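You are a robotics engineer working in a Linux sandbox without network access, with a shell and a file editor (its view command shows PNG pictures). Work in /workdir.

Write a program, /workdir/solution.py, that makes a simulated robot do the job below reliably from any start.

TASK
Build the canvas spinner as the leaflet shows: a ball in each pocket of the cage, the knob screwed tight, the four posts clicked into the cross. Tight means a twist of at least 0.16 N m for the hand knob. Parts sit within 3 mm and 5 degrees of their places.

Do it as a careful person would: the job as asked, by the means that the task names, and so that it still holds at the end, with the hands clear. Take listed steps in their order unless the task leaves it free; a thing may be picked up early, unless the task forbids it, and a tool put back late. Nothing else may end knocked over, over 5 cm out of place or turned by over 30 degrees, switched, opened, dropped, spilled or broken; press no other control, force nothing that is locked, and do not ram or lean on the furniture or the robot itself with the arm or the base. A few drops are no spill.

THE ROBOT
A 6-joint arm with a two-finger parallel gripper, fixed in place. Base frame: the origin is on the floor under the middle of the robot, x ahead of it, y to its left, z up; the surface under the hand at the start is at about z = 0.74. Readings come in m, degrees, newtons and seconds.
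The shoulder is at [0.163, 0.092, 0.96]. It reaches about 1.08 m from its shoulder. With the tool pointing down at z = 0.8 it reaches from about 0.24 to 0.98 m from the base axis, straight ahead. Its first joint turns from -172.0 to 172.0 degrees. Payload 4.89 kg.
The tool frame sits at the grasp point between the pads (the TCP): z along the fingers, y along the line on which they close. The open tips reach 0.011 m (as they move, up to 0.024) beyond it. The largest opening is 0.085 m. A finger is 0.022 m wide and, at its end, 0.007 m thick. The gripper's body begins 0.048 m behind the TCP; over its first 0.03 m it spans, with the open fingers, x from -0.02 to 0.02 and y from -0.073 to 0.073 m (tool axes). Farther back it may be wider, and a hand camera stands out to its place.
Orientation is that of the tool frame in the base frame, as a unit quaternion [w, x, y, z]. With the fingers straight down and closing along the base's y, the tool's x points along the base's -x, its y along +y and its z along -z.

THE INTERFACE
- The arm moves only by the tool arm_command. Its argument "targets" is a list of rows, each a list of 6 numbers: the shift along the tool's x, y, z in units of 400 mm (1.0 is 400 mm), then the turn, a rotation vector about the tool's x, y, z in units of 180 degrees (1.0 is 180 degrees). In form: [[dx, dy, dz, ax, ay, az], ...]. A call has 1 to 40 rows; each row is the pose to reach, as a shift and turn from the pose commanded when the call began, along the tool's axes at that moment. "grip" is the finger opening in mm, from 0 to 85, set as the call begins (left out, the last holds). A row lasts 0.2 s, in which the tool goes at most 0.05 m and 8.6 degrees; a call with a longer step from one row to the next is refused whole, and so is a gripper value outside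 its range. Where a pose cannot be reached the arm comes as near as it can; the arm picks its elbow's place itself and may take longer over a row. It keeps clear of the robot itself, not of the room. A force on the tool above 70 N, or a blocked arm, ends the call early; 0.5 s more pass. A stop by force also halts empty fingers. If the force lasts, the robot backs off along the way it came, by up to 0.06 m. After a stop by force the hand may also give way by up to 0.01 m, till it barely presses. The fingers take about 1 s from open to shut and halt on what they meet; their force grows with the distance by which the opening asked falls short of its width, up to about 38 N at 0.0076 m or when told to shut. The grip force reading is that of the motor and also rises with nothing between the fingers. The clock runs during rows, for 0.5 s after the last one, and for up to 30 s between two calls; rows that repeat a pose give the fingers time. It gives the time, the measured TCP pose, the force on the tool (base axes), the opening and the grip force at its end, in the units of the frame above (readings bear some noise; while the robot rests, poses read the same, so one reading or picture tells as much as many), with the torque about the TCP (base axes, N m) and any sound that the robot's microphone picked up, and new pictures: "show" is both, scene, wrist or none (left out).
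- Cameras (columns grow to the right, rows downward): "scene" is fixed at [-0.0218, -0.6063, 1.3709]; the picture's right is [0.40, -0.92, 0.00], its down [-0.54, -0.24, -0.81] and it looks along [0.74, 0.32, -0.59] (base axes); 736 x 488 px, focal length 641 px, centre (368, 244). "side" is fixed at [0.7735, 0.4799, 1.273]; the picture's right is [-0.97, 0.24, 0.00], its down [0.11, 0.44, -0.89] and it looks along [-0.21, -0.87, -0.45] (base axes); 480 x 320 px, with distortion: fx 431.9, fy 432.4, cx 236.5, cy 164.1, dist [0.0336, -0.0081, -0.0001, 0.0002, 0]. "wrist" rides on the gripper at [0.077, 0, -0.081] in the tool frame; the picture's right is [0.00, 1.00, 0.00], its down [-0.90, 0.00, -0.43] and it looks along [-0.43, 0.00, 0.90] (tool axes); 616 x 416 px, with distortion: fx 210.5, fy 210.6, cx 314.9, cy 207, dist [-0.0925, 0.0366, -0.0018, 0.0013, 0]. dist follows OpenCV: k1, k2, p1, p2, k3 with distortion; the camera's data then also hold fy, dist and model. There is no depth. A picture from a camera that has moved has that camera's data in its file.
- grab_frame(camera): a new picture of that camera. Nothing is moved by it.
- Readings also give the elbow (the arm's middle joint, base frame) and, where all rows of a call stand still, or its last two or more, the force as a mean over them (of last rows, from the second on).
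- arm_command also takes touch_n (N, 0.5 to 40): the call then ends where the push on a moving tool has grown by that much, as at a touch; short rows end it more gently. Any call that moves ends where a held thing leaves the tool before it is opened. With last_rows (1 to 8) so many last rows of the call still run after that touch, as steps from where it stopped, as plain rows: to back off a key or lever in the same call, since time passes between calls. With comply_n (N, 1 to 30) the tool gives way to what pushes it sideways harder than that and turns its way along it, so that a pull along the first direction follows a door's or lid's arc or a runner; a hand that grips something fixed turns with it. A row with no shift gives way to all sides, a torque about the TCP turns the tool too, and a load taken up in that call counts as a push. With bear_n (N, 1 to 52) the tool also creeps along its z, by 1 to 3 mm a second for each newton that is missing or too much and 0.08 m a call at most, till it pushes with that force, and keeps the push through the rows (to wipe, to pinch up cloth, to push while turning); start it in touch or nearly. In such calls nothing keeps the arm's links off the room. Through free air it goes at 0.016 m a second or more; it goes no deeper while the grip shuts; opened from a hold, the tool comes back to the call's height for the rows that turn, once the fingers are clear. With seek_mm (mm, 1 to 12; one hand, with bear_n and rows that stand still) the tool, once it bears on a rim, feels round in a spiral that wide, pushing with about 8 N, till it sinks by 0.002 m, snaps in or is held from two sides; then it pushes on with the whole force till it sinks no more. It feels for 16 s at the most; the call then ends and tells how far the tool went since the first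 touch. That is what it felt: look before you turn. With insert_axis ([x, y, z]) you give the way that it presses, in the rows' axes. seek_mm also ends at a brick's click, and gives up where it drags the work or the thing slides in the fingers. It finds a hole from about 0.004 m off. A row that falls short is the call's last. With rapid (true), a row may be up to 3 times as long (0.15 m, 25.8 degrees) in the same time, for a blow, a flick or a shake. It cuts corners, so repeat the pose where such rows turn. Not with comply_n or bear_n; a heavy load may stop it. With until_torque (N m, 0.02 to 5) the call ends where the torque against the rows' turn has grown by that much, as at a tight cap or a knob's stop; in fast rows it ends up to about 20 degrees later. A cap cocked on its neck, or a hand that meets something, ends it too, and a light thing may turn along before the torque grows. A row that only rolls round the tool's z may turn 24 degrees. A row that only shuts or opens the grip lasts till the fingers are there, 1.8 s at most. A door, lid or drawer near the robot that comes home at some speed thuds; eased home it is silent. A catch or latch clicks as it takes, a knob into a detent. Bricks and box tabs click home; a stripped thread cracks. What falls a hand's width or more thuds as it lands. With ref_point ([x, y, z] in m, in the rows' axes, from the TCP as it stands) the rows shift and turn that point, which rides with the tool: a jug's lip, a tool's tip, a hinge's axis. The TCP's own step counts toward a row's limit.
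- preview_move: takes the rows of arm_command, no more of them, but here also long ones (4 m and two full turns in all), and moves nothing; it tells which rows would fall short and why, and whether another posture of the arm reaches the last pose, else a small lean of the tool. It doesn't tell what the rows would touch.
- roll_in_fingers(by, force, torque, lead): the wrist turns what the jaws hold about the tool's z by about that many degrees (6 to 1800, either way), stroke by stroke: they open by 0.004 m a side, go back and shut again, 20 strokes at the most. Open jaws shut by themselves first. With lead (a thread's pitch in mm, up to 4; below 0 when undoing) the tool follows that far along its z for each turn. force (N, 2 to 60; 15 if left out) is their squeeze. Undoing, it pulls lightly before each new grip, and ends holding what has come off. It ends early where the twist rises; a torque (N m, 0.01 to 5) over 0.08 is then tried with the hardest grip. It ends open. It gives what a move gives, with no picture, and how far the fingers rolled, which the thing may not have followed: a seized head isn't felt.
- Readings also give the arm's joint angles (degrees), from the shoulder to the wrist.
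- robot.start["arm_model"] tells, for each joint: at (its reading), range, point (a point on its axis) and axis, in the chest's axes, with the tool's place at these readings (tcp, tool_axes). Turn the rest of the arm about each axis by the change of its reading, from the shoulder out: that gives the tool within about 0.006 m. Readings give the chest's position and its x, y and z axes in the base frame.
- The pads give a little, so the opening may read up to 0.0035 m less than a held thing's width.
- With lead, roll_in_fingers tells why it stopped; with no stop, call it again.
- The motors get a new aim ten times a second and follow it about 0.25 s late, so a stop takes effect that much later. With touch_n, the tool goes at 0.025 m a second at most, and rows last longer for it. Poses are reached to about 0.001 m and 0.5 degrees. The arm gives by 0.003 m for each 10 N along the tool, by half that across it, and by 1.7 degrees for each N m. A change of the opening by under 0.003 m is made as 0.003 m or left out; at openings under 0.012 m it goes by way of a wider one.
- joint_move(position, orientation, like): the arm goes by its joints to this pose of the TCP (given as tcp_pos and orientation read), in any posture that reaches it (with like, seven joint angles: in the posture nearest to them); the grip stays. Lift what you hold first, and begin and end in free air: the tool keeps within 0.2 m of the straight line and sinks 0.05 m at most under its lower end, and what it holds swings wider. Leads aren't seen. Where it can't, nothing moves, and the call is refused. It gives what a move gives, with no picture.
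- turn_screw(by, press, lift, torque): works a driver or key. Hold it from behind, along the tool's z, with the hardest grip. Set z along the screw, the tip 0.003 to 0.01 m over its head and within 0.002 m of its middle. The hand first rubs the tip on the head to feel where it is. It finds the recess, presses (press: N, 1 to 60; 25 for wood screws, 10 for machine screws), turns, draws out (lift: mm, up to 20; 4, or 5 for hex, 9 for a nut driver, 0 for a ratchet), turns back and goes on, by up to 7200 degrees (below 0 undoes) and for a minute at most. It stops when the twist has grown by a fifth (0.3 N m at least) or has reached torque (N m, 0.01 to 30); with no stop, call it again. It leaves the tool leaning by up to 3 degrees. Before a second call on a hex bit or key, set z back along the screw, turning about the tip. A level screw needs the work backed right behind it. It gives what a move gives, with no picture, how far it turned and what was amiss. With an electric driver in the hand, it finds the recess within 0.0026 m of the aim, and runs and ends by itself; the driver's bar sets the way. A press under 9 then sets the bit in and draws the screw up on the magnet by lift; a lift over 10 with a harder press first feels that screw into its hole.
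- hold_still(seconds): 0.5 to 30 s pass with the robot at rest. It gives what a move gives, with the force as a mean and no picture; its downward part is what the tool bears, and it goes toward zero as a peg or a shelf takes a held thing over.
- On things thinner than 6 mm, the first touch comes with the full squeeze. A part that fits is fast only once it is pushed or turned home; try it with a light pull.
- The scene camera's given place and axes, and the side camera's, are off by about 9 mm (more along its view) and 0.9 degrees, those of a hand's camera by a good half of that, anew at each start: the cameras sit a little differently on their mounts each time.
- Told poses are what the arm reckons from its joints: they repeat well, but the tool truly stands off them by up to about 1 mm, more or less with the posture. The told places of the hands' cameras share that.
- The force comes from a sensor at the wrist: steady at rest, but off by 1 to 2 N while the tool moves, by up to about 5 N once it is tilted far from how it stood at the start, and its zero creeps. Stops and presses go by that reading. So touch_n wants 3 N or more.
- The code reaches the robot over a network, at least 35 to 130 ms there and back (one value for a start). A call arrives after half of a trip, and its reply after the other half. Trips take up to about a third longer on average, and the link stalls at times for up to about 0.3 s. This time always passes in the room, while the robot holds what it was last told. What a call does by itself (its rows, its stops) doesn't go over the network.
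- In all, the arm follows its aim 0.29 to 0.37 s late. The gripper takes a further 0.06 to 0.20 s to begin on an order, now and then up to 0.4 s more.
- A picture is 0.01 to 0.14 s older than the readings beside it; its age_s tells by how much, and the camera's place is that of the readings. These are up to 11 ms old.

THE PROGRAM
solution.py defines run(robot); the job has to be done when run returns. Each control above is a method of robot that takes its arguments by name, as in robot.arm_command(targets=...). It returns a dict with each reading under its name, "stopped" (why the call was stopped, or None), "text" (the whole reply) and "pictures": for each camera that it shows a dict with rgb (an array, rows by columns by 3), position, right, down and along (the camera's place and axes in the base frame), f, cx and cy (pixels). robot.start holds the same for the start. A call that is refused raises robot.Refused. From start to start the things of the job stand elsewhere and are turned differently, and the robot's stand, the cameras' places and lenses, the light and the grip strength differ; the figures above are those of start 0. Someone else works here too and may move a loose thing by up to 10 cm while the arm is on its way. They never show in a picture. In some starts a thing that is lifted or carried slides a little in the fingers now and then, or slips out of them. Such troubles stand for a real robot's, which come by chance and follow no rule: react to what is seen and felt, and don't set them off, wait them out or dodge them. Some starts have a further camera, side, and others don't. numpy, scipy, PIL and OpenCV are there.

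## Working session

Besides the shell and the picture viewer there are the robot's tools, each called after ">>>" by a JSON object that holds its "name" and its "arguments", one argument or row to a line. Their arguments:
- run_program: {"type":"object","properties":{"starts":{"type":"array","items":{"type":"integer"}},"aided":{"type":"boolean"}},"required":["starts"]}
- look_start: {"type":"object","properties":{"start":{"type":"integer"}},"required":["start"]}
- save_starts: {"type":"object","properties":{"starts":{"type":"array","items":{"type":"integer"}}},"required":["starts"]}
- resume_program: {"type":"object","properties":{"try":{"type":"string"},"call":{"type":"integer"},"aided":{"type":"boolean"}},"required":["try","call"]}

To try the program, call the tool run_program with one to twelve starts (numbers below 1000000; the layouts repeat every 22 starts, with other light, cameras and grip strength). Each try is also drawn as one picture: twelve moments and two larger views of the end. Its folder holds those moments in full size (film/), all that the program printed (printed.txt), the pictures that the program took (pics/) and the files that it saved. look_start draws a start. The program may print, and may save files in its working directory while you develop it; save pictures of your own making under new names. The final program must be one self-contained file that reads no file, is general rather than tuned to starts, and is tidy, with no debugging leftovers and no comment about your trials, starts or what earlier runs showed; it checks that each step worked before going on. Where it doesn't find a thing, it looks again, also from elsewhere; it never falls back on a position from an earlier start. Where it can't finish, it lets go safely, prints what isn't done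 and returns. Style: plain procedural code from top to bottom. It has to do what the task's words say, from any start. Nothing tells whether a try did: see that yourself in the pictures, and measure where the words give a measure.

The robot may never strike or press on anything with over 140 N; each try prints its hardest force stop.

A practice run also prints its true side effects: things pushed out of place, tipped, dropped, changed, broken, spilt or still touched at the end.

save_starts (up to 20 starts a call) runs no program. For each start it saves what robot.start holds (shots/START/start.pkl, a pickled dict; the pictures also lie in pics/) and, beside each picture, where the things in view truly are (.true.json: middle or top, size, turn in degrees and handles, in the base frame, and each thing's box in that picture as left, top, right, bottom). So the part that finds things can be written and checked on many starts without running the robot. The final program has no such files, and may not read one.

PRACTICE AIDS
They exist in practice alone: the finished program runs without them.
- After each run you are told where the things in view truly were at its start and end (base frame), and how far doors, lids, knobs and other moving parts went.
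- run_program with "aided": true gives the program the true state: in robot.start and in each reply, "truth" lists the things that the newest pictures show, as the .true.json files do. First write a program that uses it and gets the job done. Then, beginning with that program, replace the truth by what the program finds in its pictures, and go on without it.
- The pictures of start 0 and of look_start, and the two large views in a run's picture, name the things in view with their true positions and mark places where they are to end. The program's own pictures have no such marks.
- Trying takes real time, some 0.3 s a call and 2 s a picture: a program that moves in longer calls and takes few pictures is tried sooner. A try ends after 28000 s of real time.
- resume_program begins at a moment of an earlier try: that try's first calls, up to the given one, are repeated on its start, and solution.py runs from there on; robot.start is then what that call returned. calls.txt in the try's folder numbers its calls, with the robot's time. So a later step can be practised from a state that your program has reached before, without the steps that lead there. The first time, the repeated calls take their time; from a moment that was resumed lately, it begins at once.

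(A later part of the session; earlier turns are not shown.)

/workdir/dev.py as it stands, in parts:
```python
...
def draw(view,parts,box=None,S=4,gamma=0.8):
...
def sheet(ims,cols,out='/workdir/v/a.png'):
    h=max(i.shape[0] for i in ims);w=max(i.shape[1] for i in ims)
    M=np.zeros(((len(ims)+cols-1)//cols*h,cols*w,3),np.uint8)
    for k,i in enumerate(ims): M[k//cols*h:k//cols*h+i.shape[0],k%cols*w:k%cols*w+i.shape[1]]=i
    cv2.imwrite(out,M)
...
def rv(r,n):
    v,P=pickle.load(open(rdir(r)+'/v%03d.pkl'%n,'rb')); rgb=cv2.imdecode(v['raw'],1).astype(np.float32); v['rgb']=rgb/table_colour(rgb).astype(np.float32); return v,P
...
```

```bash
cd /workdir && cat src/70_track.py src/90_main.py; cat dbg.py mk.sh build.sh
```

```text
# ---------------------------------------------------------------- getting about

def load_points(bot):
    """Points on the hand and on what it holds, in the tool's frame."""
    opening = round(bot['reply']['opening'] + 4 * MM, 2)
    points = hand_points(opening, opening)
    if bot['held']:
        points = np.vstack([points, surface(bot['held']['kind'])[::15] @ bot['hold'][1].T + bot['hold'][0]])
    return points


def go_to(bot, p, R, **options):
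    """Travels to a pose, high enough to pass over all that is known to stand in the way."""
    load = load_points(bot)
    poses = route(bot['arm'], (bot['p'], bot['R']), (p, R), TABLE + CRUISE)
    if bot['chart']:
        heights = cv2.dilate(relief(bot['chart'], others(bot, bot['held'])), disc(14 * MM))
        heights = np.maximum(heights + 8 * MM, CRUISE - 8 * MM)
        for height in np.arange(CRUISE, 0.42, 0.01):
            poses = route(bot['arm'], (bot['p'], bot['R']), (p, R), TABLE + height)
            if all(clear_of(bot, heights, body_points(bot['arm'], *pose, load)) for pose in poses[20:80:2]):
                break
    if not follow(bot, poses, 0.025 if bot['held'] else 0.04, **options):
        raise Setback('the arm was stopped on its way: ' + bot['reply']['stopped'])


def go_over(bot, p, R, **options):
    """Travels to the cruising height over a pose."""
    go_to(bot, at_height(p, TABLE + CRUISE - (load_points(bot) @ R[2]).min()), R, **options)


def rise(bot, height=CRUISE + 0.03):
    """Goes straight up, unless the hand is that high already."""
    if bot['p'][2] < TABLE + height:
        line(bot, at_height(bot['p'], TABLE + height), step=0.015)


def within_reach(bot, p, radius):
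    out = (p - bot['arm']['shoulder']) * [1, 1, 0]
    return bot['arm']['shoulder'] * [1, 1, 0] + unit(out) * np.clip(np.linalg.norm(out), 0.42, radius)


def look_round(bot, centre, height, offset, shifts=(0.0,)):
    """Views down on a place from four sides; offset moves the hand toward its camera, shifts move it sideways."""
    rolls = np.array([-135, -45, 45, 135]) * DEG
    views = []
    for roll in rolls if posture(bot['arm'], bot['p'], bot['R'])['roll'] < 0 else rolls[::-1]:
        R = rolled(bot['arm'], centre, roll)
        for shift in shifts:
            p = at_height(centre, TABLE + height) + offset * R[:, 0] + shift * R[:, 1]
            while posture(bot['arm'], p, R)['spare'] < 12 * MM:
                p -= 0.01 * unit(p * [1, 1, 0])
            while bot['chart'] and not clear_of(bot, cv2.dilate(bot['chart']['fixed'], disc(0.02)) + 0.01,
                                                body_points(bot['arm'], p, R, load_points(bot))):
                p += 0.01 * unit(UP - p * [1, 1, 0])
            go_to(bot, p, R)
            views.append(look(bot))
    return views


# ---------------------------------------------------------------- knowing where things are

YAWS = {'foot': [0], 'board': [0], 'cage': [0, 18, 36, 54], 'cross': [0, 11, 22, 34, 45, 56, 68, 79]}
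SETTLED = np.array([1.5 * MM, 1.5 * MM, 0.7 * MM, FIXED, FIXED, 3 * DEG])


def yawed(part):
    return [dict(part, R=turn(yaw * DEG * UP) @ part['R']) for yaw in YAWS[part['kind']]]


def find_big(kind, views, centre, half=0.5):
    """A big part that lies loose, or None."""
    for spot in spots(kind, views, centre, half, 2):
        guesses = yawed(spot) if kind == 'cage' else [spot]
        part = best_fit(guesses, views, LYING)
        if part['match'] < 0.6 and kind in GRIPS:
            part = best_fit([dict(guess, p=guess['p'] + 8 * MM * UP) for guess in guesses], views, 2 * LOOSE)
        if part['match'] > 0.55 and part['count'] > 50:
            return part
    return None


def first_look(bot, middle):
    """Looks over the table round a place. Where the big parts are there, learns the camera's mount and the map."""
    high = look_round(bot, middle, 0.42, 0.0, (-0.035, 0.035))
    rough = [spots(kind, high, middle, 0.5, 1)[0] for kind in ('cage', 'cross', 'board')]
    rough = [(part, high) for part in rough if part['score'] > 0.55]
    if len(rough) < 2:
        return None
    bot['mount'] = fit_mount(rough, bot['mount'], (10, 8, 6, 4, 3, 2))[0]
    foot = find_big('foot', high, middle)
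    if not foot:
        return None
    ring = look_round(bot, foot['p'], 0.24, 0.08)
    big = {kind: find_big(kind, ring, foot['p']) for kind in ('foot', 'cage', 'cross', 'board')}
    if not (big['foot'] and big['cage'] and big['cross']):
        return None
    big['foot']['home'] = True
    bot['parts'] = [part for part in big.values() if part]
    bot['chart'] = make_chart(list(zip(high[::2], high[1::2])), high + ring, foot['p'], bot['parts'])
    near = look_round(bot, big['cross']['p'], CRUISE + 0.015, 0.0)
    sightings = [(big['cage'], high + ring), (big['cross'], high + ring),
                 (find_big('cross', near, big['cross']['p'], 0.2), near)]
    bot['mount'] = fit_mount([s for s in sightings if s[0]], bot['mount'], (4, 3, 2, 2))[0]
    return ring


def survey(bot, start):
    """Finds the parts: first where the scene camera shows them, then all round the robot."""
    scene = make_view(start['pictures']['scene'], start)
    seen = [spots(kind, [scene], np.zeros(3), 1.15, 1)[0]['p'] for kind in ('foot', 'cage', 'cross', 'board')]
    ahead = azimuth_of(bot['p'])
    for middle in [np.median(seen, 0), *seen, *heading(ahead + np.radians([0, 45, 90, -45, -90]))]:
        ring = first_look(bot, within_reach(bot, middle, 0.66))
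        if ring:
            return take_stock(bot, ring, 'cage')
    raise Setback('the foot, the cage and the cross were not all found')


def shift_spinner(bot, p):
    """Takes over a new place of the foot, for it and all that is built on it."""
    shift = p - the(bot, 'foot')['p']
    for part in bot['parts']:
        if part['home']:
            part['p'] = part['p'] + shift


def turn_carrier(bot, seen):
    """Takes over a new pose of the cage or the cross, for it and the balls or posts that it carries."""
    old, kind = the(bot, seen['kind']), {'cage': 'ball', 'cross': 'post'}[seen['kind']]
    angle = wrap(azimuth_of(seen['R'][:, 0]) - azimuth_of(old['R'][:, 0]), 2 * np.pi / NEEDED[kind])
    for part in at_home(bot, kind):
        part['p'] = at_height(seen['p'] + turn(angle * UP) @ (part['p'] - old['p']), part['p'][2])
    old.update(p=at_height(seen['p'], old['p'][2]), R=turn(angle * UP) @ old['R'])


def follow_spinner(bot, views):
    """Fits the foot, and what is uppermost on it, anew. Tells whether they are still about where they were."""
    matches = []
    foot = fit(the(bot, 'foot'), views, LYING, (5, 3, 2, 2))
    if foot['count'] >= (40 if at_home(bot, 'cross') else 15):
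        matches.append(foot['match'])
        if foot['match'] > 0.55:
            shift_spinner(bot, foot['p'])
    for top in at_home(bot, 'cross') or at_home(bot, 'cage'):
        seen = fit(top, views, SETTLED, (5, 3, 2, 2))
        if seen['match'] < 0.65 and seen['count'] >= 30:
            seen = max(seen, best_fit(yawed(top), views, SETTLED), key=lambda part: part['match'])
        if seen['count'] >= (10 if top['kind'] == 'cross' else 30):
            matches.append(seen['match'])
            if seen['match'] > 0.55:
                turn_carrier(bot, seen)
    return min(matches, default=0) > 0.55


def sitting(seat, views):
    """The part that the views show at a seat of the spinner, or None."""
    kind = seat['kind']
    if kind == 'ball':
        ball = fit_ball(seat, views)
        return seat if ball['match'] > 0.5 and flat_gap(ball['p'], seat['p']) < 4 * MM else None
    if kind in SMALL:
        points = seat['p'] + {'post': circle(5 * MM, 12) + 0.03 * UP, 'knob': circle(10 * MM, 12)}[kind]
        return seat if np.mean([likeness_at(view, kind, points).mean() for view in views]) > 0.7 else None
    part = best_fit(yawed(seat), views, SETTLED)
    return part if part['match'] > 0.6 and flat_gap(part['p'], seat['p']) < 3 * MM else None


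def check_seats(bot, views, kind):
    """Brings the list of built-in parts of a kind in line with the views."""
    for seat in seats(bot, kind):
        usable = [view for view in views if kind not in SMALL or in_sight(view, middle_of(seat) + circle(0.01, 6)).all()]
        if usable:
            known = [part for part in at_home(bot, kind) if flat_gap(part['p'], seat['p']) < 0.015]
            seen = sitting(seat, usable)
            if seen:
                seen = [dict(seen, home=True, fast=any(part.get('fast') for part in known))]
            bot['parts'] = [part for part in bot['parts'] if all(part is not k for k in known)] + (seen or [])


def take_stock(bot, views, kind):
    """Finds the spinner and the loose parts anew; kind is what is being built in."""
    centre = np.mean([view['tool'][0] for view in views], 0)
    foot = find_big('foot', views, centre)
    if foot:
        shift_spinner(bot, foot['p'])
        follow_spinner(bot, views)
    if bot['held']:
        return
    if foot:
        check_seats(bot, views, kind)
    parts = [part for part in bot['parts'] if part['home'] or flat_gap(part['p'], centre) > 0.4]
    for big in 'board', 'cage', 'cross':
        part = None if at_home(bot, big) else find_big(big, views, centre)
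        if part:
            parts = [other for other in parts if other['kind'] != big] + [part]
        else:
            parts += [other for other in bot['parts'] if other['kind'] == big == 'board' and flat_gap(other['p'], centre) <= 0.4]
    for part in find_small(views, bot['chart'], [part for part in parts if part['kind'] not in SMALL]):
        wanted = len(at_home(bot, part['kind'])) < NEEDED[part['kind']]
        taken = [middle_of(other) for other in parts if other['kind'] in SMALL] + [the(bot, 'foot')['p']]
        if wanted and flat_gap(taken, middle_of(part)).min() > 0.016:
            part['sure'] *= 0.6 ** (flat_gap(bot['false'], middle_of(part)) < 8 * MM).sum()
            parts.append(part)
    bot['parts'] = parts


def build(bot, kind):
    """Builds in all parts of one kind. Tells whether that worked."""
    setbacks = 0
    for _ in range(8 + 6 * NEEDED[kind]):
        count = len(at_home(bot, kind))
        try:
            if setbacks > bot['handled']:
                bot['handled'] = setbacks
                recover(bot, kind, setbacks)
            if not done(bot, kind):
                advance(bot, kind)
            if done(bot, kind):
                return True
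            if len(at_home(bot, kind)) > count:
                setbacks = bot['handled'] = 0
        except (Setback, bot['robot'].Refused) as reason:
            print('Setback:', reason)
            setbacks += 1
            if setbacks > 8:
                break
    return False


def run(robot):
    bot = {'robot': robot, 'arm': arm_sizes(robot.start), 'mount': np.zeros(6), 'chart': None, 'parts': [],
           'held': None, 'sounds': [], 'false': [np.zeros(3)], 'handled': 0}
    note_reply(bot, robot.start)
    left = list(NEEDED)
    try:
        survey(bot, robot.start)
        while left and build(bot, left[0]):
            left.pop(0)
            bot['handled'] = 0
        if bot['held']:
            free_hand(bot)
    except (Setback, robot.Refused) as reason:
        print('Setback:', reason)
    rise(bot, 0.22)
    print('Not done: ' + ', '.join(left) if left else 'The spinner is built.')


# ======== development hooks
import pickle, sys, time, traceback
np.set_printoptions(precision=4, suppress=True, linewidth=200)
LOGF = open('log.txt', 'w'); T0 = time.time(); NV = [0]; BOT = []
NAMES = {'ball': 'steel ball', 'post': 'canvas post', 'knob': 'hand knob', 'cage': 'ball cage', 'cross': 'spinner cross', 'foot': 'spinner foot', 'board': 'parts board'}
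def log(*a):
    print('%4d %6.1f %4d' % (NCALL[0], BOT[0]['reply']['t'] if BOT and 'reply' in BOT[0] else 0, time.time() - T0), *a, file=LOGF, flush=True)
NCALL = [0]; TRUTH = [[]]
_note = note_reply
def note_reply(bot, reply, aim=None):
    if not BOT: BOT.append(bot)
    else: NCALL[0] += 1
    if reply.get('pictures') and 'truth' in reply: TRUTH[0] = reply['truth']
    r = _note(bot, reply, aim)
    if reply.get('heard') or (reply.get('stopped') and 'as was asked' not in reply['stopped']): log('  !', reply.get('heard'), (reply.get('stopped') or '')[:160], reply['tcp_pos'], reply['opening'], reply.get('fingers rolled', ''))
    return r
def err(part):
    c = points_of(part, [0, 0, {'post': .0225, 'cage': .0085, 'cross': .012, 'foot': .038, 'board': .0065}.get(part['kind'], 0)])
    T = [t for t in TRUTH[0] if t['name'] == NAMES[part['kind']]]
    if not T: return ''
    t = min(T, key=lambda t: np.linalg.norm(t['centre'] - c))
    return 'e%s t%s' % (((c - t['centre']) * 1000).round(1), t['tilt'])
def desc(p): return '%s m%.2f/%d %s' % (p['kind'], p.get('match', 0), p.get('count', 0), err(p))
_look = look
def look(bot):
    v = _look(bot); NV[0] += 1; v['n'] = NV[0]
    pickle.dump((dict({k: x for k, x in v.items() if k != 'rgb'}, raw=cv2.imencode('.png', bot['reply']['pictures']['wrist']['rgb'])[1], truth=TRUTH[0], call=NCALL[0]), [dict(p) for p in bot['parts']]), open('v%03d.pkl' % NV[0], 'wb'))
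    return v
def dump(bot, name):
    st = {k: v for k, v in bot.items() if k not in ('robot', 'reply', 'chart')}
    pickle.dump(st, open(name, 'wb'))
def hook(name, after=None, before=None):
    f = globals()[name]
    def g(*a, **k):
        if before: before(*a, **k)
        try: r = f(*a, **k)
        except Setback as e:
            if not getattr(e, 'logged', 0): log('SETBACK in', name, e, 'view', NV[0], BOT[0]['reply']['tcp_pos'], BOT[0]['reply']['opening']); e.logged = 1
            raise
        if after: after(r, *a, **k)
        return r
    globals()[name] = g
LAST = {}
def _keepfit(r, part, *a, **k): LAST[part['kind']] = r
hook('fit', _keepfit); hook('fit_ball', _keepfit)
def _stock(r, bot, views, kind):
    log('stock v%d' % NV[0], ' '.join('%s%s%s' % (p['kind'][:2], 'H' if p['home'] else '', '%.2f' % p.get('sure', p.get('match', 0))) for p in bot['parts']), 'foot', the(bot, 'foot')['p'])
    pickle.dump(bot['chart'], open('chart.pkl', 'wb'))
hook('take_stock', _stock)
hook('first_look', lambda r, bot, m: log('first_look', m, bool(r), (bot['mount'] * 1000).round(1)))
hook('advance', before=lambda bot, kind: dump(bot, 's%03d.pkl' % NCALL[0]))
hook('next_plan', lambda r, bot, kind: log('PLAN', kind, middle_of(r['part']), 'cost %.1f' % r['cost'], 'aside' * r['aside'], 'w%.0f tilt %.0f' % (r['width'] / MM, angle_between(r['R'][:, 2], -UP) / DEG)))
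hook('look_at', lambda r, bot, part: log(' near v%d' % NV[0], desc(part)))
hook('pick_up', lambda r, bot, plan: log(' picked v%d' % NV[0], desc(LAST[plan['part']['kind']]), 'op', bot['reply']['opening'], bot['reply']['grasp_force'], '' if bot['held'] else 'NOT'))
H0 = []
hook('look_at_held', lambda r, bot, v: log(' held v%d' % NV[0], desc(bot['held']), 'slid', ((bot['hold'][0] - H0[-1][0]) * 1000).round(1), (turn_vector(bot['hold'][1] @ H0[-1][1].T) / DEG).round(1)), lambda bot, v: H0.append(bot['hold']))
hook('follow_spinner', lambda r, bot, v: log(' spinner v%d' % NV[0], r, desc(LAST['foot']), *[desc(LAST[p['kind']]) for p in (at_home(bot, 'cross') or at_home(bot, 'cage'))]))
C0 = []
hook('lower', lambda r, bot, p, s: log(' lowered tries', (NCALL[0] - C0[-1]) // 2, 'off', ((bot['p'] - p) * 1000).round(1)), lambda *a: C0.append(NCALL[0]))
hook('press', lambda r, bot, m: log(' pressed', r, 'steps', NCALL[0] - C0[-1] - 2), lambda *a: C0.append(NCALL[0]))
hook('screw_down', lambda r, bot: log(' screwed', r, bot['reply']['tcp_pos']))
hook('check_seats', lambda r, bot, v, kind: log(' seats', kind, len(at_home(bot, kind)), *[err(p) for p in at_home(bot, kind)][-1:]))
hook('sitting', lambda r, seat, v: seat['kind'] == 'ball' and 0.25 < LAST['ball']['match'] < .8 and log('  pocket', bool(r), desc(LAST['ball'])))
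for _n in 'go_to set_down build_in make_fast inspect line_up check_hold pose_for recover'.split(): hook(_n)
_run = run
def run(robot):
    try: _run(robot)
    finally: log('END cpu %.0f' % time.process_time(), 'views', NV[0])
#!/bin/bash
cd /workdir; cat src/90_main.py dbg.py $1 > xx.py; ./build.sh xx.py; python -c "import ast;ast.parse(open('solution.py').read())"; python -m pyflakes solution.py 2>/dev/null | head
#!/bin/bash
# usage: build.sh [main file]   -> core.py (library) and solution.py (library + main)
cd /workdir; cat src/[1-8]*.py > core.py; cat core.py ${1:-src/90_main.py} > solution.py
```

```bash
cd /workdir && cat src/80_steps.py
```

```text
# ---------------------------------------------------------------- taking and setting down

SURE = {'cage': 0.6, 'cross': 0.6, 'ball': 0.6, 'knob': 0.6, 'post': 0.5, 'board': 0.6}
# How far a held part may have slid: along the tool's x, y and z, and round them.
SLIDE = np.array([3 * MM, 0.3 * MM, 3 * MM, 0.3 * DEG, 4 * DEG, 0.3 * DEG])
SEARCH = np.vstack([np.zeros(3), circle(0.8 * MM, 6), circle(1.55 * MM, 12), circle(2.4 * MM, 12)])


def look_at(bot, part):
    """Fits a loose part and its neighbours to a near view."""
    views = [look(bot)]
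    seen = refit(part, views)
    if part['kind'] == 'post' and abs(part['R'][2, 2]) < 0.01:
        seen = best_fit([seen, lying_post(middle_of(seen), azimuth_of(-seen['R'][:, 2]))], views, LYING)
    if seen['match'] < SURE[part['kind']] or seen['count'] < 15:
        bot['false'].append(middle_of(part))
        raise Setback('the %s is not where it was seen' % part['kind'])
    part.update(seen)
    for other in others(bot, part):
        if not other['home'] and flat_gap(other['p'], part['p']) < (0.2 if other['kind'] == 'board' else 0.07):
            seen = refit(other, views)
            if seen['match'] > 0.7 and seen['count'] > 30:
                other.update(seen)


def pick_up(bot, plan):
    """Takes a part as planned, guided by a near look."""
    part = plan['part']
    go_over(bot, plan['p'], plan['R'], grip=round(plan['opening'] / MM))
    look_at(bot, part)
    grasp = best_grasp(bot, obstacles(bot, others(bot, part)), part, plan['goals'], not plan['aside'])
    if grasp['cost'] == np.inf:
        return
    go_over(bot, grasp['p'], grasp['R'], grip=round(grasp['opening'] / MM))
    if feel(bot, grasp['p'], step=3 * MM):
        if bot['p'][2] > grasp['p'][2] + 2.5 * MM:
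            raise Setback('the fingers met something over the %s' % part['kind'])
        line(bot, bot['p'] + MM * UP)
    seen = refit(part, [look(bot)])
    if np.linalg.norm(middle_of(seen) - middle_of(part)) > 4 * MM or seen['match'] < SURE[part['kind']] - 0.2:
        raise Setback('the %s has moved' % part['kind'])
    if abs(set_grip(bot, 0) - grasp['width']) > 2.5 * MM:
        raise Setback('the fingers did not close on the %s' % part['kind'])
    p, R = tool_pose(bot['reply'])
    side = R[:, 1]
    part['p'] = part['p'] - side * ((grasp['centre'] - p) @ side)
    bot.update(held=part, hold=hold_of(part, p, R), width=grasp['width'], origin=dict(part))
    line(bot, bot['p'] + 0.02 * UP, step=0.008)
    check_hold(bot)


def check_hold(bot):
    if abs(bot['reply']['opening'] - bot['width']) > 3 * MM:
        raise Setback('the %s slipped out of the fingers' % bot['held']['kind'])


def look_at_held(bot, view):
    """Measures how the held part sits in the fingers."""
    check_hold(bot)
    part = bot['held']
    if part['kind'] == 'ball':
        return
    spread = SLIDE.copy()
    if part['kind'] in ('cage', 'cross'):
        spread[5] = 5 * DEG
    seen = fit(part, [view], spread, (10, 6, 4, 3, 2, 2), view['tool'][1])
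    if seen['match'] < 0.4:
        raise Setback('the %s is not seen in the fingers' % part['kind'])
    part.update(seen)
    bot['hold'] = hold_of(part, *view['tool'])


def pose_for(bot, goals):
    """The best of the goals for the held part, and the tool's pose for it."""
    goal = best_goal(bot, obstacles(bot, others(bot, bot['held'])), bot['hold'], bot['width'], goals)
    if goal['cost'] == np.inf:
        raise Setback('there is no room for the %s as it is held' % bot['held']['kind'])
    return (goal, *tool_for(bot['hold'], goal))


def let_go(bot):
    """Opens the fingers a little and takes the hand up and away."""
    bot['held'] = None
    set_grip(bot, min(0.085, bot['reply']['opening'] + 9 * MM))
    line(bot, bot['p'] + 0.02 * UP, step=0.008)
    rise(bot)


def set_down(bot, goals):
    """Sets the held part down on a free place, or else where it came from."""
    part = bot['held']
    maps = obstacles(bot, others(bot, part))
    if best_goal(bot, maps, bot['hold'], bot['width'], goals)['cost'] == np.inf:
        goal, (p, R) = bot['origin'], tool_for(bot['hold'], bot['origin'])
    else:
        goal, p, R = pose_for(bot, goals)
    go_over(bot, p, R)
    feel(bot, p - 2 * MM * UP, step=2 * MM)
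    check_hold(bot)
    if bot['p'][2] > p[2] + 0.012:
        raise Setback('the place for the %s is not free' % part['kind'])
    let_go(bot)
    part.update(p=goal['p'], R=goal['R'])


# ---------------------------------------------------------------- building

def line_up(bot, goal):
    """Looks at the spinner and at the held part, and gives the tool's pose that seats the part."""
    kind = bot['held']['kind']
    view = look(bot)
    look_at_held(bot, view)
    view['in the way'] = [part for part in view['in the way'] if part['home']] + [dict(bot['held'])]
    if not follow_spinner(bot, [view]):
        raise Setback('the spinner is not where it was seen')
    seat = min(seats(bot, kind), key=lambda seat: flat_gap(seat['p'], goal['p']))
    return tool_for(bot['hold'], dict(goal, p=seat['p']))


def lower(bot, p, slack):
    """Lowers the held part to its seat, feeling round for the way in where it is stopped short."""
    for offset in SEARCH:
        line(bot, at_height(p + offset, bot['p'][2] + 1.5 * MM))
        touched = feel(bot, p + offset - 4 * MM * UP, 3.0, MM)
        check_hold(bot)
        if not touched:
            break
        if bot['p'][2] < p[2] + slack:
            return
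    raise Setback('the %s did not go into its place' % bot['held']['kind'])


def press(bot, most):
    """Pushes down till a click is heard, then eases off. Tells whether it clicked."""
    bot['sounds'].clear()
    rest = line(bot, bot['p'], rest=2)['mean force'][2]
    top, sunk = bot['p'][2], 0.0
    while not any(bot['sounds']) and sunk < 0.03:
        reply = line(bot, bot['p'] - 1.5 * MM * UP, rest=2)
        sunk += 1.5 * MM
        if reply['stopped'] or reply['mean force'][2] - rest > most or bot['p'][2] < top - 4.5 * MM:
            break
    clicked = any('snap' in sound or 'click' in sound for sound in bot['sounds'])
    if not bot['reply']['stopped']:
        line(bot, bot['p'] + sunk * UP, step=4 * MM, rest=2)
    return clicked


def screw_down(bot):
    """Turns the knob between the fingers till it is tight. Tells whether it is."""
    bot['held'] = None
    for _ in range(6):
        reply = note_reply(bot, bot['robot'].roll_in_fingers(by=720, force=15, torque=0.27, lead=1.25))
        stop = reply['stopped'] or ''
        if 'torque asked for' in stop and abs(reply['fingers rolled']) < 30:
            return True
        if (stop and 'twist' not in stop) or bot['p'][2] - finger_reach(0.028) < TABLE + 66 * MM:
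            break
    return False


def inspect(bot, kind):
    """Looks down on the spinner to see which parts of a kind are in their places."""
    foot = the(bot, 'foot')['p']
    R = upright(azimuth_of(turn(-swing(-UP, bot['R'][:, 2])) @ bot['R'][:, 0]))
    if not reachable(bot['arm'], at_height(foot, TABLE + 0.17) - 0.04 * R[:, 0], R):
        R = rolled(bot['arm'], foot, 0.0)
    go_to(bot, at_height(foot, TABLE + 0.17) - 0.04 * R[:, 0], R)
    views = [look(bot)]
    if not follow_spinner(bot, views):
        raise Setback('the spinner is not where it was seen')
    count = len(at_home(bot, kind))
    check_seats(bot, views, kind)
    if len(at_home(bot, kind)) < count:
        raise Setback('a %s is not in its place' % kind)


def build_in(bot, goals):
    """Brings the held part to its seat, makes it fast and checks the result."""
    part = bot['held']
    kind = part['kind']
    goal, p, R = pose_for(bot, goals)
    go_over(bot, p, R)
    p, R = line_up(bot, goal)
    if np.linalg.norm(turn_vector(R @ bot['R'].T)) > 3 * DEG or flat_gap(p, bot['p']) > 5 * MM:
        go_over(bot, p, R)
        p, R = line_up(bot, goal)
    if kind == 'knob':
        if angle_between(R[:, 2], -UP) > 5 * DEG or flat_gap(p, goal['p']) > 2 * MM:
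            raise Setback('the knob sits askew in the fingers')
    line(bot, at_height(p, bot['p'][2]), R)
    if kind == 'post':
        if feel(bot, p + (PEG + 8 * MM) * UP, step=3 * MM):
            raise Setback('the post met something over its hole')
        p, R = line_up(bot, goal)
        line(bot, at_height(p, bot['p'][2]), R)
    lower(bot, p, {'knob': 2 * MM, 'post': 4 * MM}.get(kind, 9 * MM))
    seat = min(seats(bot, kind), key=lambda seat: flat_gap(seat['p'], part['p']))
    part['fast'] = screw_down(bot) if kind == 'knob' else kind != 'post' or press(bot, 50)
    let_go(bot)
    part.update(p=seat['p'], R=turn(azimuth_of(part['R'][:, 0]) * UP), home=True)
    inspect(bot, kind)


def make_fast(bot, part):
    """Tightens the knob, or presses a post home, that sits in its place but is not yet fast."""
    maps = obstacles(bot, others(bot, part))
    if part['kind'] == 'knob':
        width, tip = GRIPS['knob'][0] * MM, at_height(part['p'], TABLE + 72 * MM)
    else:
        width, tip = 0.0, part['p'] + POST_TOP * UP
    poses = [{'p': tip + finger_reach(width) * UP, 'R': upright(azimuth), 'cost': 0} for azimuth in range(6)]
    pose = cheapest(poses, lambda pose: crowding(bot, maps, pose['p'], pose['R'], hand_points(width, 1.5 * width)))
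    if pose['cost'] == np.inf:
        raise Setback('there is no room over the %s' % part['kind'])
    go_over(bot, pose['p'], pose['R'], grip=round(1.5 * width / MM))
    before = part['p']
    if not follow_spinner(bot, [look(bot)]):
        raise Setback('the spinner is not where it was seen')
    p = pose['p'] + part['p'] - before
    line(bot, at_height(p, bot['p'][2]))
    if part['kind'] == 'knob':
        part['fast'] = not feel(bot, p) and screw_down(bot)
    elif feel(bot, p - 3 * MM * UP):
        clicked = press(bot, 55)
        part['fast'] = clicked or bot['p'][2] < p[2] + 2 * MM
    let_go(bot)
    if not part['fast']:
        raise Setback('the %s is not fast' % part['kind'])


def next_plan(bot, kind):
    """Which loose part to take next and how: awkward ones are first set down where they are easier to take."""
    goals = building_goals(bot, kind)
    loose = sorted((part for part in bot['parts'] if part['kind'] == kind and not part['home']),
                   key=lambda part: -part.get('sure', 1))
    plans = [plan_pick(bot, part, goals) for part in loose[:NEEDED[kind] - len(at_home(bot, kind))]]
    plans = [plan for plan in plans if plan['cost'] < np.inf]
    if not plans:
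        raise Setback('no %s is seen that the hand can take' % kind)
    return min(plans, key=lambda plan: plan['cost'] - 6 * plan['aside'] - 8 * plan['part'].get('sure', 1))


def advance(bot, kind):
    """Does the next thing that is needed for a kind of part."""
    slack = [part for part in at_home(bot, kind) if kind in ('knob', 'post') and not part['fast']]
    if bot['held']:
        build_in(bot, building_goals(bot, kind))
    elif slack:
        make_fast(bot, slack[0])
    else:
        plan = next_plan(bot, kind)
        pick_up(bot, plan)
        if bot['held']:
            (set_down if plan['aside'] else build_in)(bot, plan['goals'])


def done(bot, kind):
    return sum(kind not in ('knob', 'post') or part['fast'] for part in at_home(bot, kind)) >= NEEDED[kind]


def free_hand(bot):
    """Sets down what the hand holds, on a free place."""
    part = bot['held']
    set_down(bot, resting_goals(bot, obstacles(bot, others(bot, part)), part))


def recover(bot, kind, setbacks):
    """Takes the hand up and looks round again; after several setbacks in a row, also from other places."""
    if bot['held'] and abs(bot['reply']['opening'] - bot['width']) > 3 * MM:
        bot['parts'] = others(bot, bot['held'])
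        bot['held'] = None
    if not bot['held'] and bot['reply']['grasp_force'] > 5:
        set_grip(bot, min(0.085, bot['reply']['opening'] + 9 * MM))
    rise(bot)
    foot = the(bot, 'foot')['p']
    if bot['held']:
        take_stock(bot, look_round(bot, foot, 0.24, -0.05), kind)
        if setbacks < 2 and flat_gap(foot, the(bot, 'foot')['p']) > 3 * MM:
            return
        free_hand(bot)
    if setbacks > 2:
        foot = within_reach(bot, foot + 0.22 * heading(azimuth_of(foot) + setbacks * np.pi / 2), 0.8)
    set_grip(bot, 0.085)
    take_stock(bot, look_round(bot, foot, 0.24, 0.08), kind)
```

```bash
cd /workdir && cat dev.py rep.py; ls runs; grep -n -B6 -A6 SETBACK runs/016_start229/log.txt | head -60
```

```text
from core import *
import pickle,glob,json
np.set_printoptions(precision=4,suppress=True,linewidth=200)
def draw(view,parts,box=None,S=4,gamma=0.8):
    im=(np.clip(view['rgb']/1.5,0,1)**gamma*255).astype(np.uint8)[...,::-1]
    if box is None: x0,y0,x1,y1=0,0,im.shape[1],im.shape[0]
    elif np.isscalar(box):
        c=project(view,parts[0]['p']).astype(int); x0,y0,x1,y1=c[0]-box//2,c[1]-box//2,c[0]+box//2,c[1]+box//2
    else: x0,y0,x1,y1=box
    im=cv2.copyMakeBorder(im,500,500,500,500,cv2.BORDER_CONSTANT)[y0+500:y1+500,x0+500:x1+500]
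    im=cv2.resize(im,None,fx=S,fy=S,interpolation=cv2.INTER_CUBIC)
    for p in parts:
        if p['kind']=='ball':
            w=unit(view['eye']-p['p']); a=unit(np.cross(w,[1,0,0])); px=project(view,p['p']+circle(BALL_RADIUS,24)@np.array([a,np.cross(w,a),w]))
        else: px=outline(p,view)[1]
        for u in (px-[x0,y0]+0.5)*S-0.5: cv2.circle(im,(int(u[0]*4),int(u[1]*4)),5,(0,255,0),-1,cv2.LINE_AA,2)
    return im
def sheet(ims,cols,out='/workdir/v/a.png'):
    h=max(i.shape[0] for i in ims);w=max(i.shape[1] for i in ims)
    M=np.zeros(((len(ims)+cols-1)//cols*h,cols*w,3),np.uint8)
    for k,i in enumerate(ims): M[k//cols*h:k//cols*h+i.shape[0],k%cols*w:k%cols*w+i.shape[1]]=i
    cv2.imwrite(out,M)
def lying(c,az):
    a=heading(az); return make_part('post',np.array(c)-a*0.0225,np.column_stack([UP,np.cross(a,UP),a]))
def load(s):
    f=sorted(glob.glob(f'/workdir/runs/*_start{s}/log.pkl'))[-1]
    return [dict(make_view(p,r),tag=t,truth=r['truth'],t=r['t']) for t,p,r in pickle.load(open(f,'rb'))]
def calibrated(s):
    V=load(s); H=V[:8]
    P=[spots(k,H,V[0]['tool'][0],.5,1)[0] for k in('cage','cross','board')]
    m,P,q=fit_mount(P,H,np.zeros(6),(10,8,6,4,3,2))
    P=spots('foot',H,V[0]['tool'][0],.35,1)+P
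    m1,_,q=fit_mount(P[1:],V[:12],m,(4,3,2,2)); m3,_,q=fit_mount(P[1:3],V[:12],m,(4,3,2,2))
    mount,P2,q=fit_mount(P[1:3],V[:16],m,(4,3,2,2)); print(s,((m1-mount)*1000).round(1),((m3-mount)*1000).round(1))
    P=[fit(p,V[8:12],LYING) for p in P]
    for v in V: correct_view(v,mount)
    T=[]
    for v in V:
        for t in v['truth']:
            if t['name'] in('steel ball','canvas post','hand knob') and all(flat_gap(t['centre'],np.array(o['centre']))>.01 for o in T): T.append(t)
    return V,P,T
SETS=(0,4,5,14,23,24,28,31,33,34,39,41,43)
def data(s):
    V,P,T=pickle.load(open(f'/workdir/v/d{s}.pkl','rb'))
    for v in V: v['rgb']=v['rgb'].astype(np.float32); v['clear']=v['clear'].astype(np.float32); v['in the way']=[]
    for p in P: p['home']=False
    return V,P,T

def mapim(bot,half=.4,S=2):
    ch=bot['chart']; h=np.sqrt(np.clip(relief(ch,bot['parts'])/.15,0,1))*255; im=np.dstack([h]*3).astype(np.uint8); im[~ch['table']&(h==0)]=(70,0,0)
    for p in bot['parts']:
        if p['kind'] in SMALL:
            a,b=cells(ch,points_of(p,surface(p['kind']))); im[a,b]={'post':(0,0,255),'ball':(255,255,0),'knob':(0,200,0)}[p['kind']]
    i,j=cells(ch,the(bot,'foot')['p']); n=int(half/MAP_CELL); a,b=cells(ch,the(bot,'foot')['p']-.38*unit(the(bot,'foot')['p']*[1,1,0])); cv2.circle(im,(int(b),int(a)),5,(0,255,255),-1)
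    return cv2.resize(im[i-n:i+n,j-n:j+n],None,fx=S,fy=S,interpolation=cv2.INTER_NEAREST)

def rdir(r):
    return sorted(glob.glob(f'/workdir/runs/{r}' if isinstance(r,str) else f'/workdir/runs/*_start{r}'))[-1]
def rv(r,n):
    v,P=pickle.load(open(rdir(r)+'/v%03d.pkl'%n,'rb')); rgb=cv2.imdecode(v['raw'],1).astype(np.float32); v['rgb']=rgb/table_colour(rgb).astype(np.float32); return v,P
def rbot(r,call):
    d=rdir(r); f=[f for f in sorted(glob.glob(d+'/s[0-9]*.pkl')) if int(f[-7:-4])<=call][-1]
    b=pickle.load(open(f,'rb')); b['chart']=pickle.load(open(d+'/chart.pkl','rb')); return b
import sys,glob,re
for d in sorted(glob.glob('/workdir/runs/%03d_*'%int(sys.argv[1]))):
    L=open(d+'/log.txt').read().split('\n'); P=open(d+'/printed.txt').read().strip().split('\n')
    tries=[re.search(r'tries (\d+)',l).group(1) for l in L if 'lowered' in l]; pr=[l.split()[4][0]+l.split()[-1] for l in L if ' pressed' in l]
    print('==',d[14:],P[-1][:60],'| tries',' '.join(tries),'| press',' '.join(pr),'| aside',sum('aside' in l for l in L),'|',[l for l in L if l][-1].strip())
    n=0
    for l in L:
        m=re.search(r'slid \[(.*?)\] \[(.*?)\]',l); big=m and (max(abs(float(x)) for x in m.group(1).split())>2.8 or max(abs(float(x)) for x in m.group(2).split())>3)
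        if 'SETBACK' in l or ('  !' in l and 'snap' not in l and 'torque asked' not in l) or big or 'NOT' in l or 'pocket' in l or ('first_look' in l and 'False' in l):
            n+=1
            if n<=int(sys.argv[2] if len(sys.argv)>2 else 5): print('  ',l[:190])
    if n>5: print('   (%d events)'%n)
003_start8
004_start8
005_start8
006_start8
007_start8
009_start0
009_start4
010_start0
010_start14
010_start4
010_start5
011_start23
011_start24
011_start28
011_start31
011_start33
011_start34
011_start39
011_start41
011_start43
012_start8
013_start1
013_start2
013_start3
013_start4
013_start6
013_start7
014_start4
015_start4
016_start220
016_start229
016_start230
016_start231
016_start232
016_start233
016_start234
016_start235
51- 126  299.4  422  spinner v39 True foot m0.93/121 e[-0.5  0.4  0. ] t0 cage m0.96/84 e[0.2 0.1 0.9] t0
52- 129  310.6  441  lowered tries 1 off [0.  0.  1.3]
53- 134  318.0  452  spinner v40 True foot m0.98/121 e[-0.4  0.1  0. ] t0 cage m0.94/72 e[ 0.3 -0.3  0.9] t0
54- 134  318.0  452  seats ball 5 e[0.1 0.2 0.8] t0
55- 134  318.0  453 PLAN cross [0.3396 0.4214 0.74  ] cost 0.4  w32 tilt 0
56- 136  322.5  458  near v41 cross m0.90/89 e[ 0.1 -0.2  0. ] t0
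57: 139  331.3  468 SETBACK in pick_up the cross has moved view 42 [0.3409, 0.4214, 0.7789] 0.0461
58- 149  354.2  495  spinner v46 True foot m0.96/500 e[-0.6  0.2  0. ] t0 cage m0.90/189 e[ 0.  -0.2  1. ] t0
59- 149  354.2  495  seats cross 0
60- 149  354.2  504 stock v46 foH0.95 caH0.90 baH0.00 baH0.00 baH0.00 baH0.00 baH0.00 bo0.92 cr0.90 kn0.94 po0.85 po0.84 po0.82 po0.80 foot [0.5544 0.4962 0.74  ]
61- 149  354.2  505 PLAN cross [0.345  0.5169 0.74  ] cost 0.6  w32 tilt 0
62- 151  367.5  518  near v47 cross m0.95/84 e[ 0.2 -0.   0. ] t0
63- 156  379.4  532  picked v48 cross m0.91/74 e[0.3 0.2 0. ] t0 op 0.0317 32.6 
```

```bash
cd /workdir && grep -n -B4 -A7 SETBACK runs/016_start232/log.txt | head -60; cat > /tmp/a.py <<'E'
import sys; sys.path.insert(0,'/workdir')
from dev import *
ims=[]
for r in ('016_start229','016_start232'):
  for n in (41,42):
    v,P=rv(r,n); ims.append(draw(v,[p for p in P if p['kind']=='cross'],None,1))
sheet(ims,2)
E
./build.sh; python /tmp/a.py
```

```text
53- 134  294.7  432  spinner v40 True foot m0.96/121 e[-0.1 -0.1  0. ] t0 cage m0.99/72 e[ 0.7 -0.6  1.2] t0
54- 134  294.7  432  seats ball 5 e[-0.8 -0.   1.1] t2
55- 134  294.7  433 PLAN cross [-0.0581  0.3969  0.74  ] cost 1.8  w32 tilt 0
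56- 136  299.4  439  near v41 cross m0.96/94 e[-0.3  0.1 -0. ] t0
57: 139  308.1  449 SETBACK in pick_up the cross has moved view 42 [-0.0579, 0.3973, 0.7791] 0.0465
58- 149  329.4  475  spinner v46 True foot m0.95/500 e[-0.5  0.   0. ] t0 cage m0.92/186 e[ 0.4 -0.7  1.3] t0
59- 149  329.4  475  seats cross 0
60- 149  329.4  483 stock v46 foH0.97 caH0.89 baH0.00 baH0.00 baH0.00 baH0.00 baH0.00 bo0.90 cr0.87 kn0.94 po0.81 po0.79 po0.69 po0.67 foot [0.0045 0.668  0.74  ]
61- 149  329.4  484 PLAN cross [-0.0156  0.4272  0.74  ] cost 1.8  w32 tilt 0
62- 151  342.4  497  near v47 cross m0.93/89 e[ 0.4 -0.2  0. ] t0
63- 156  354.2  513  picked v48 cross m0.90/71 e[ 0.7 -0.5  0. ] t0 op 0.0316 22.1 
64- 158  358.7  521  held v49 cross m0.90/70 e[ 0.6 -0.  -0.4] t0 slid [ 0.1  0.2 -0.1] [-0.  -0.2 -0.1]
```

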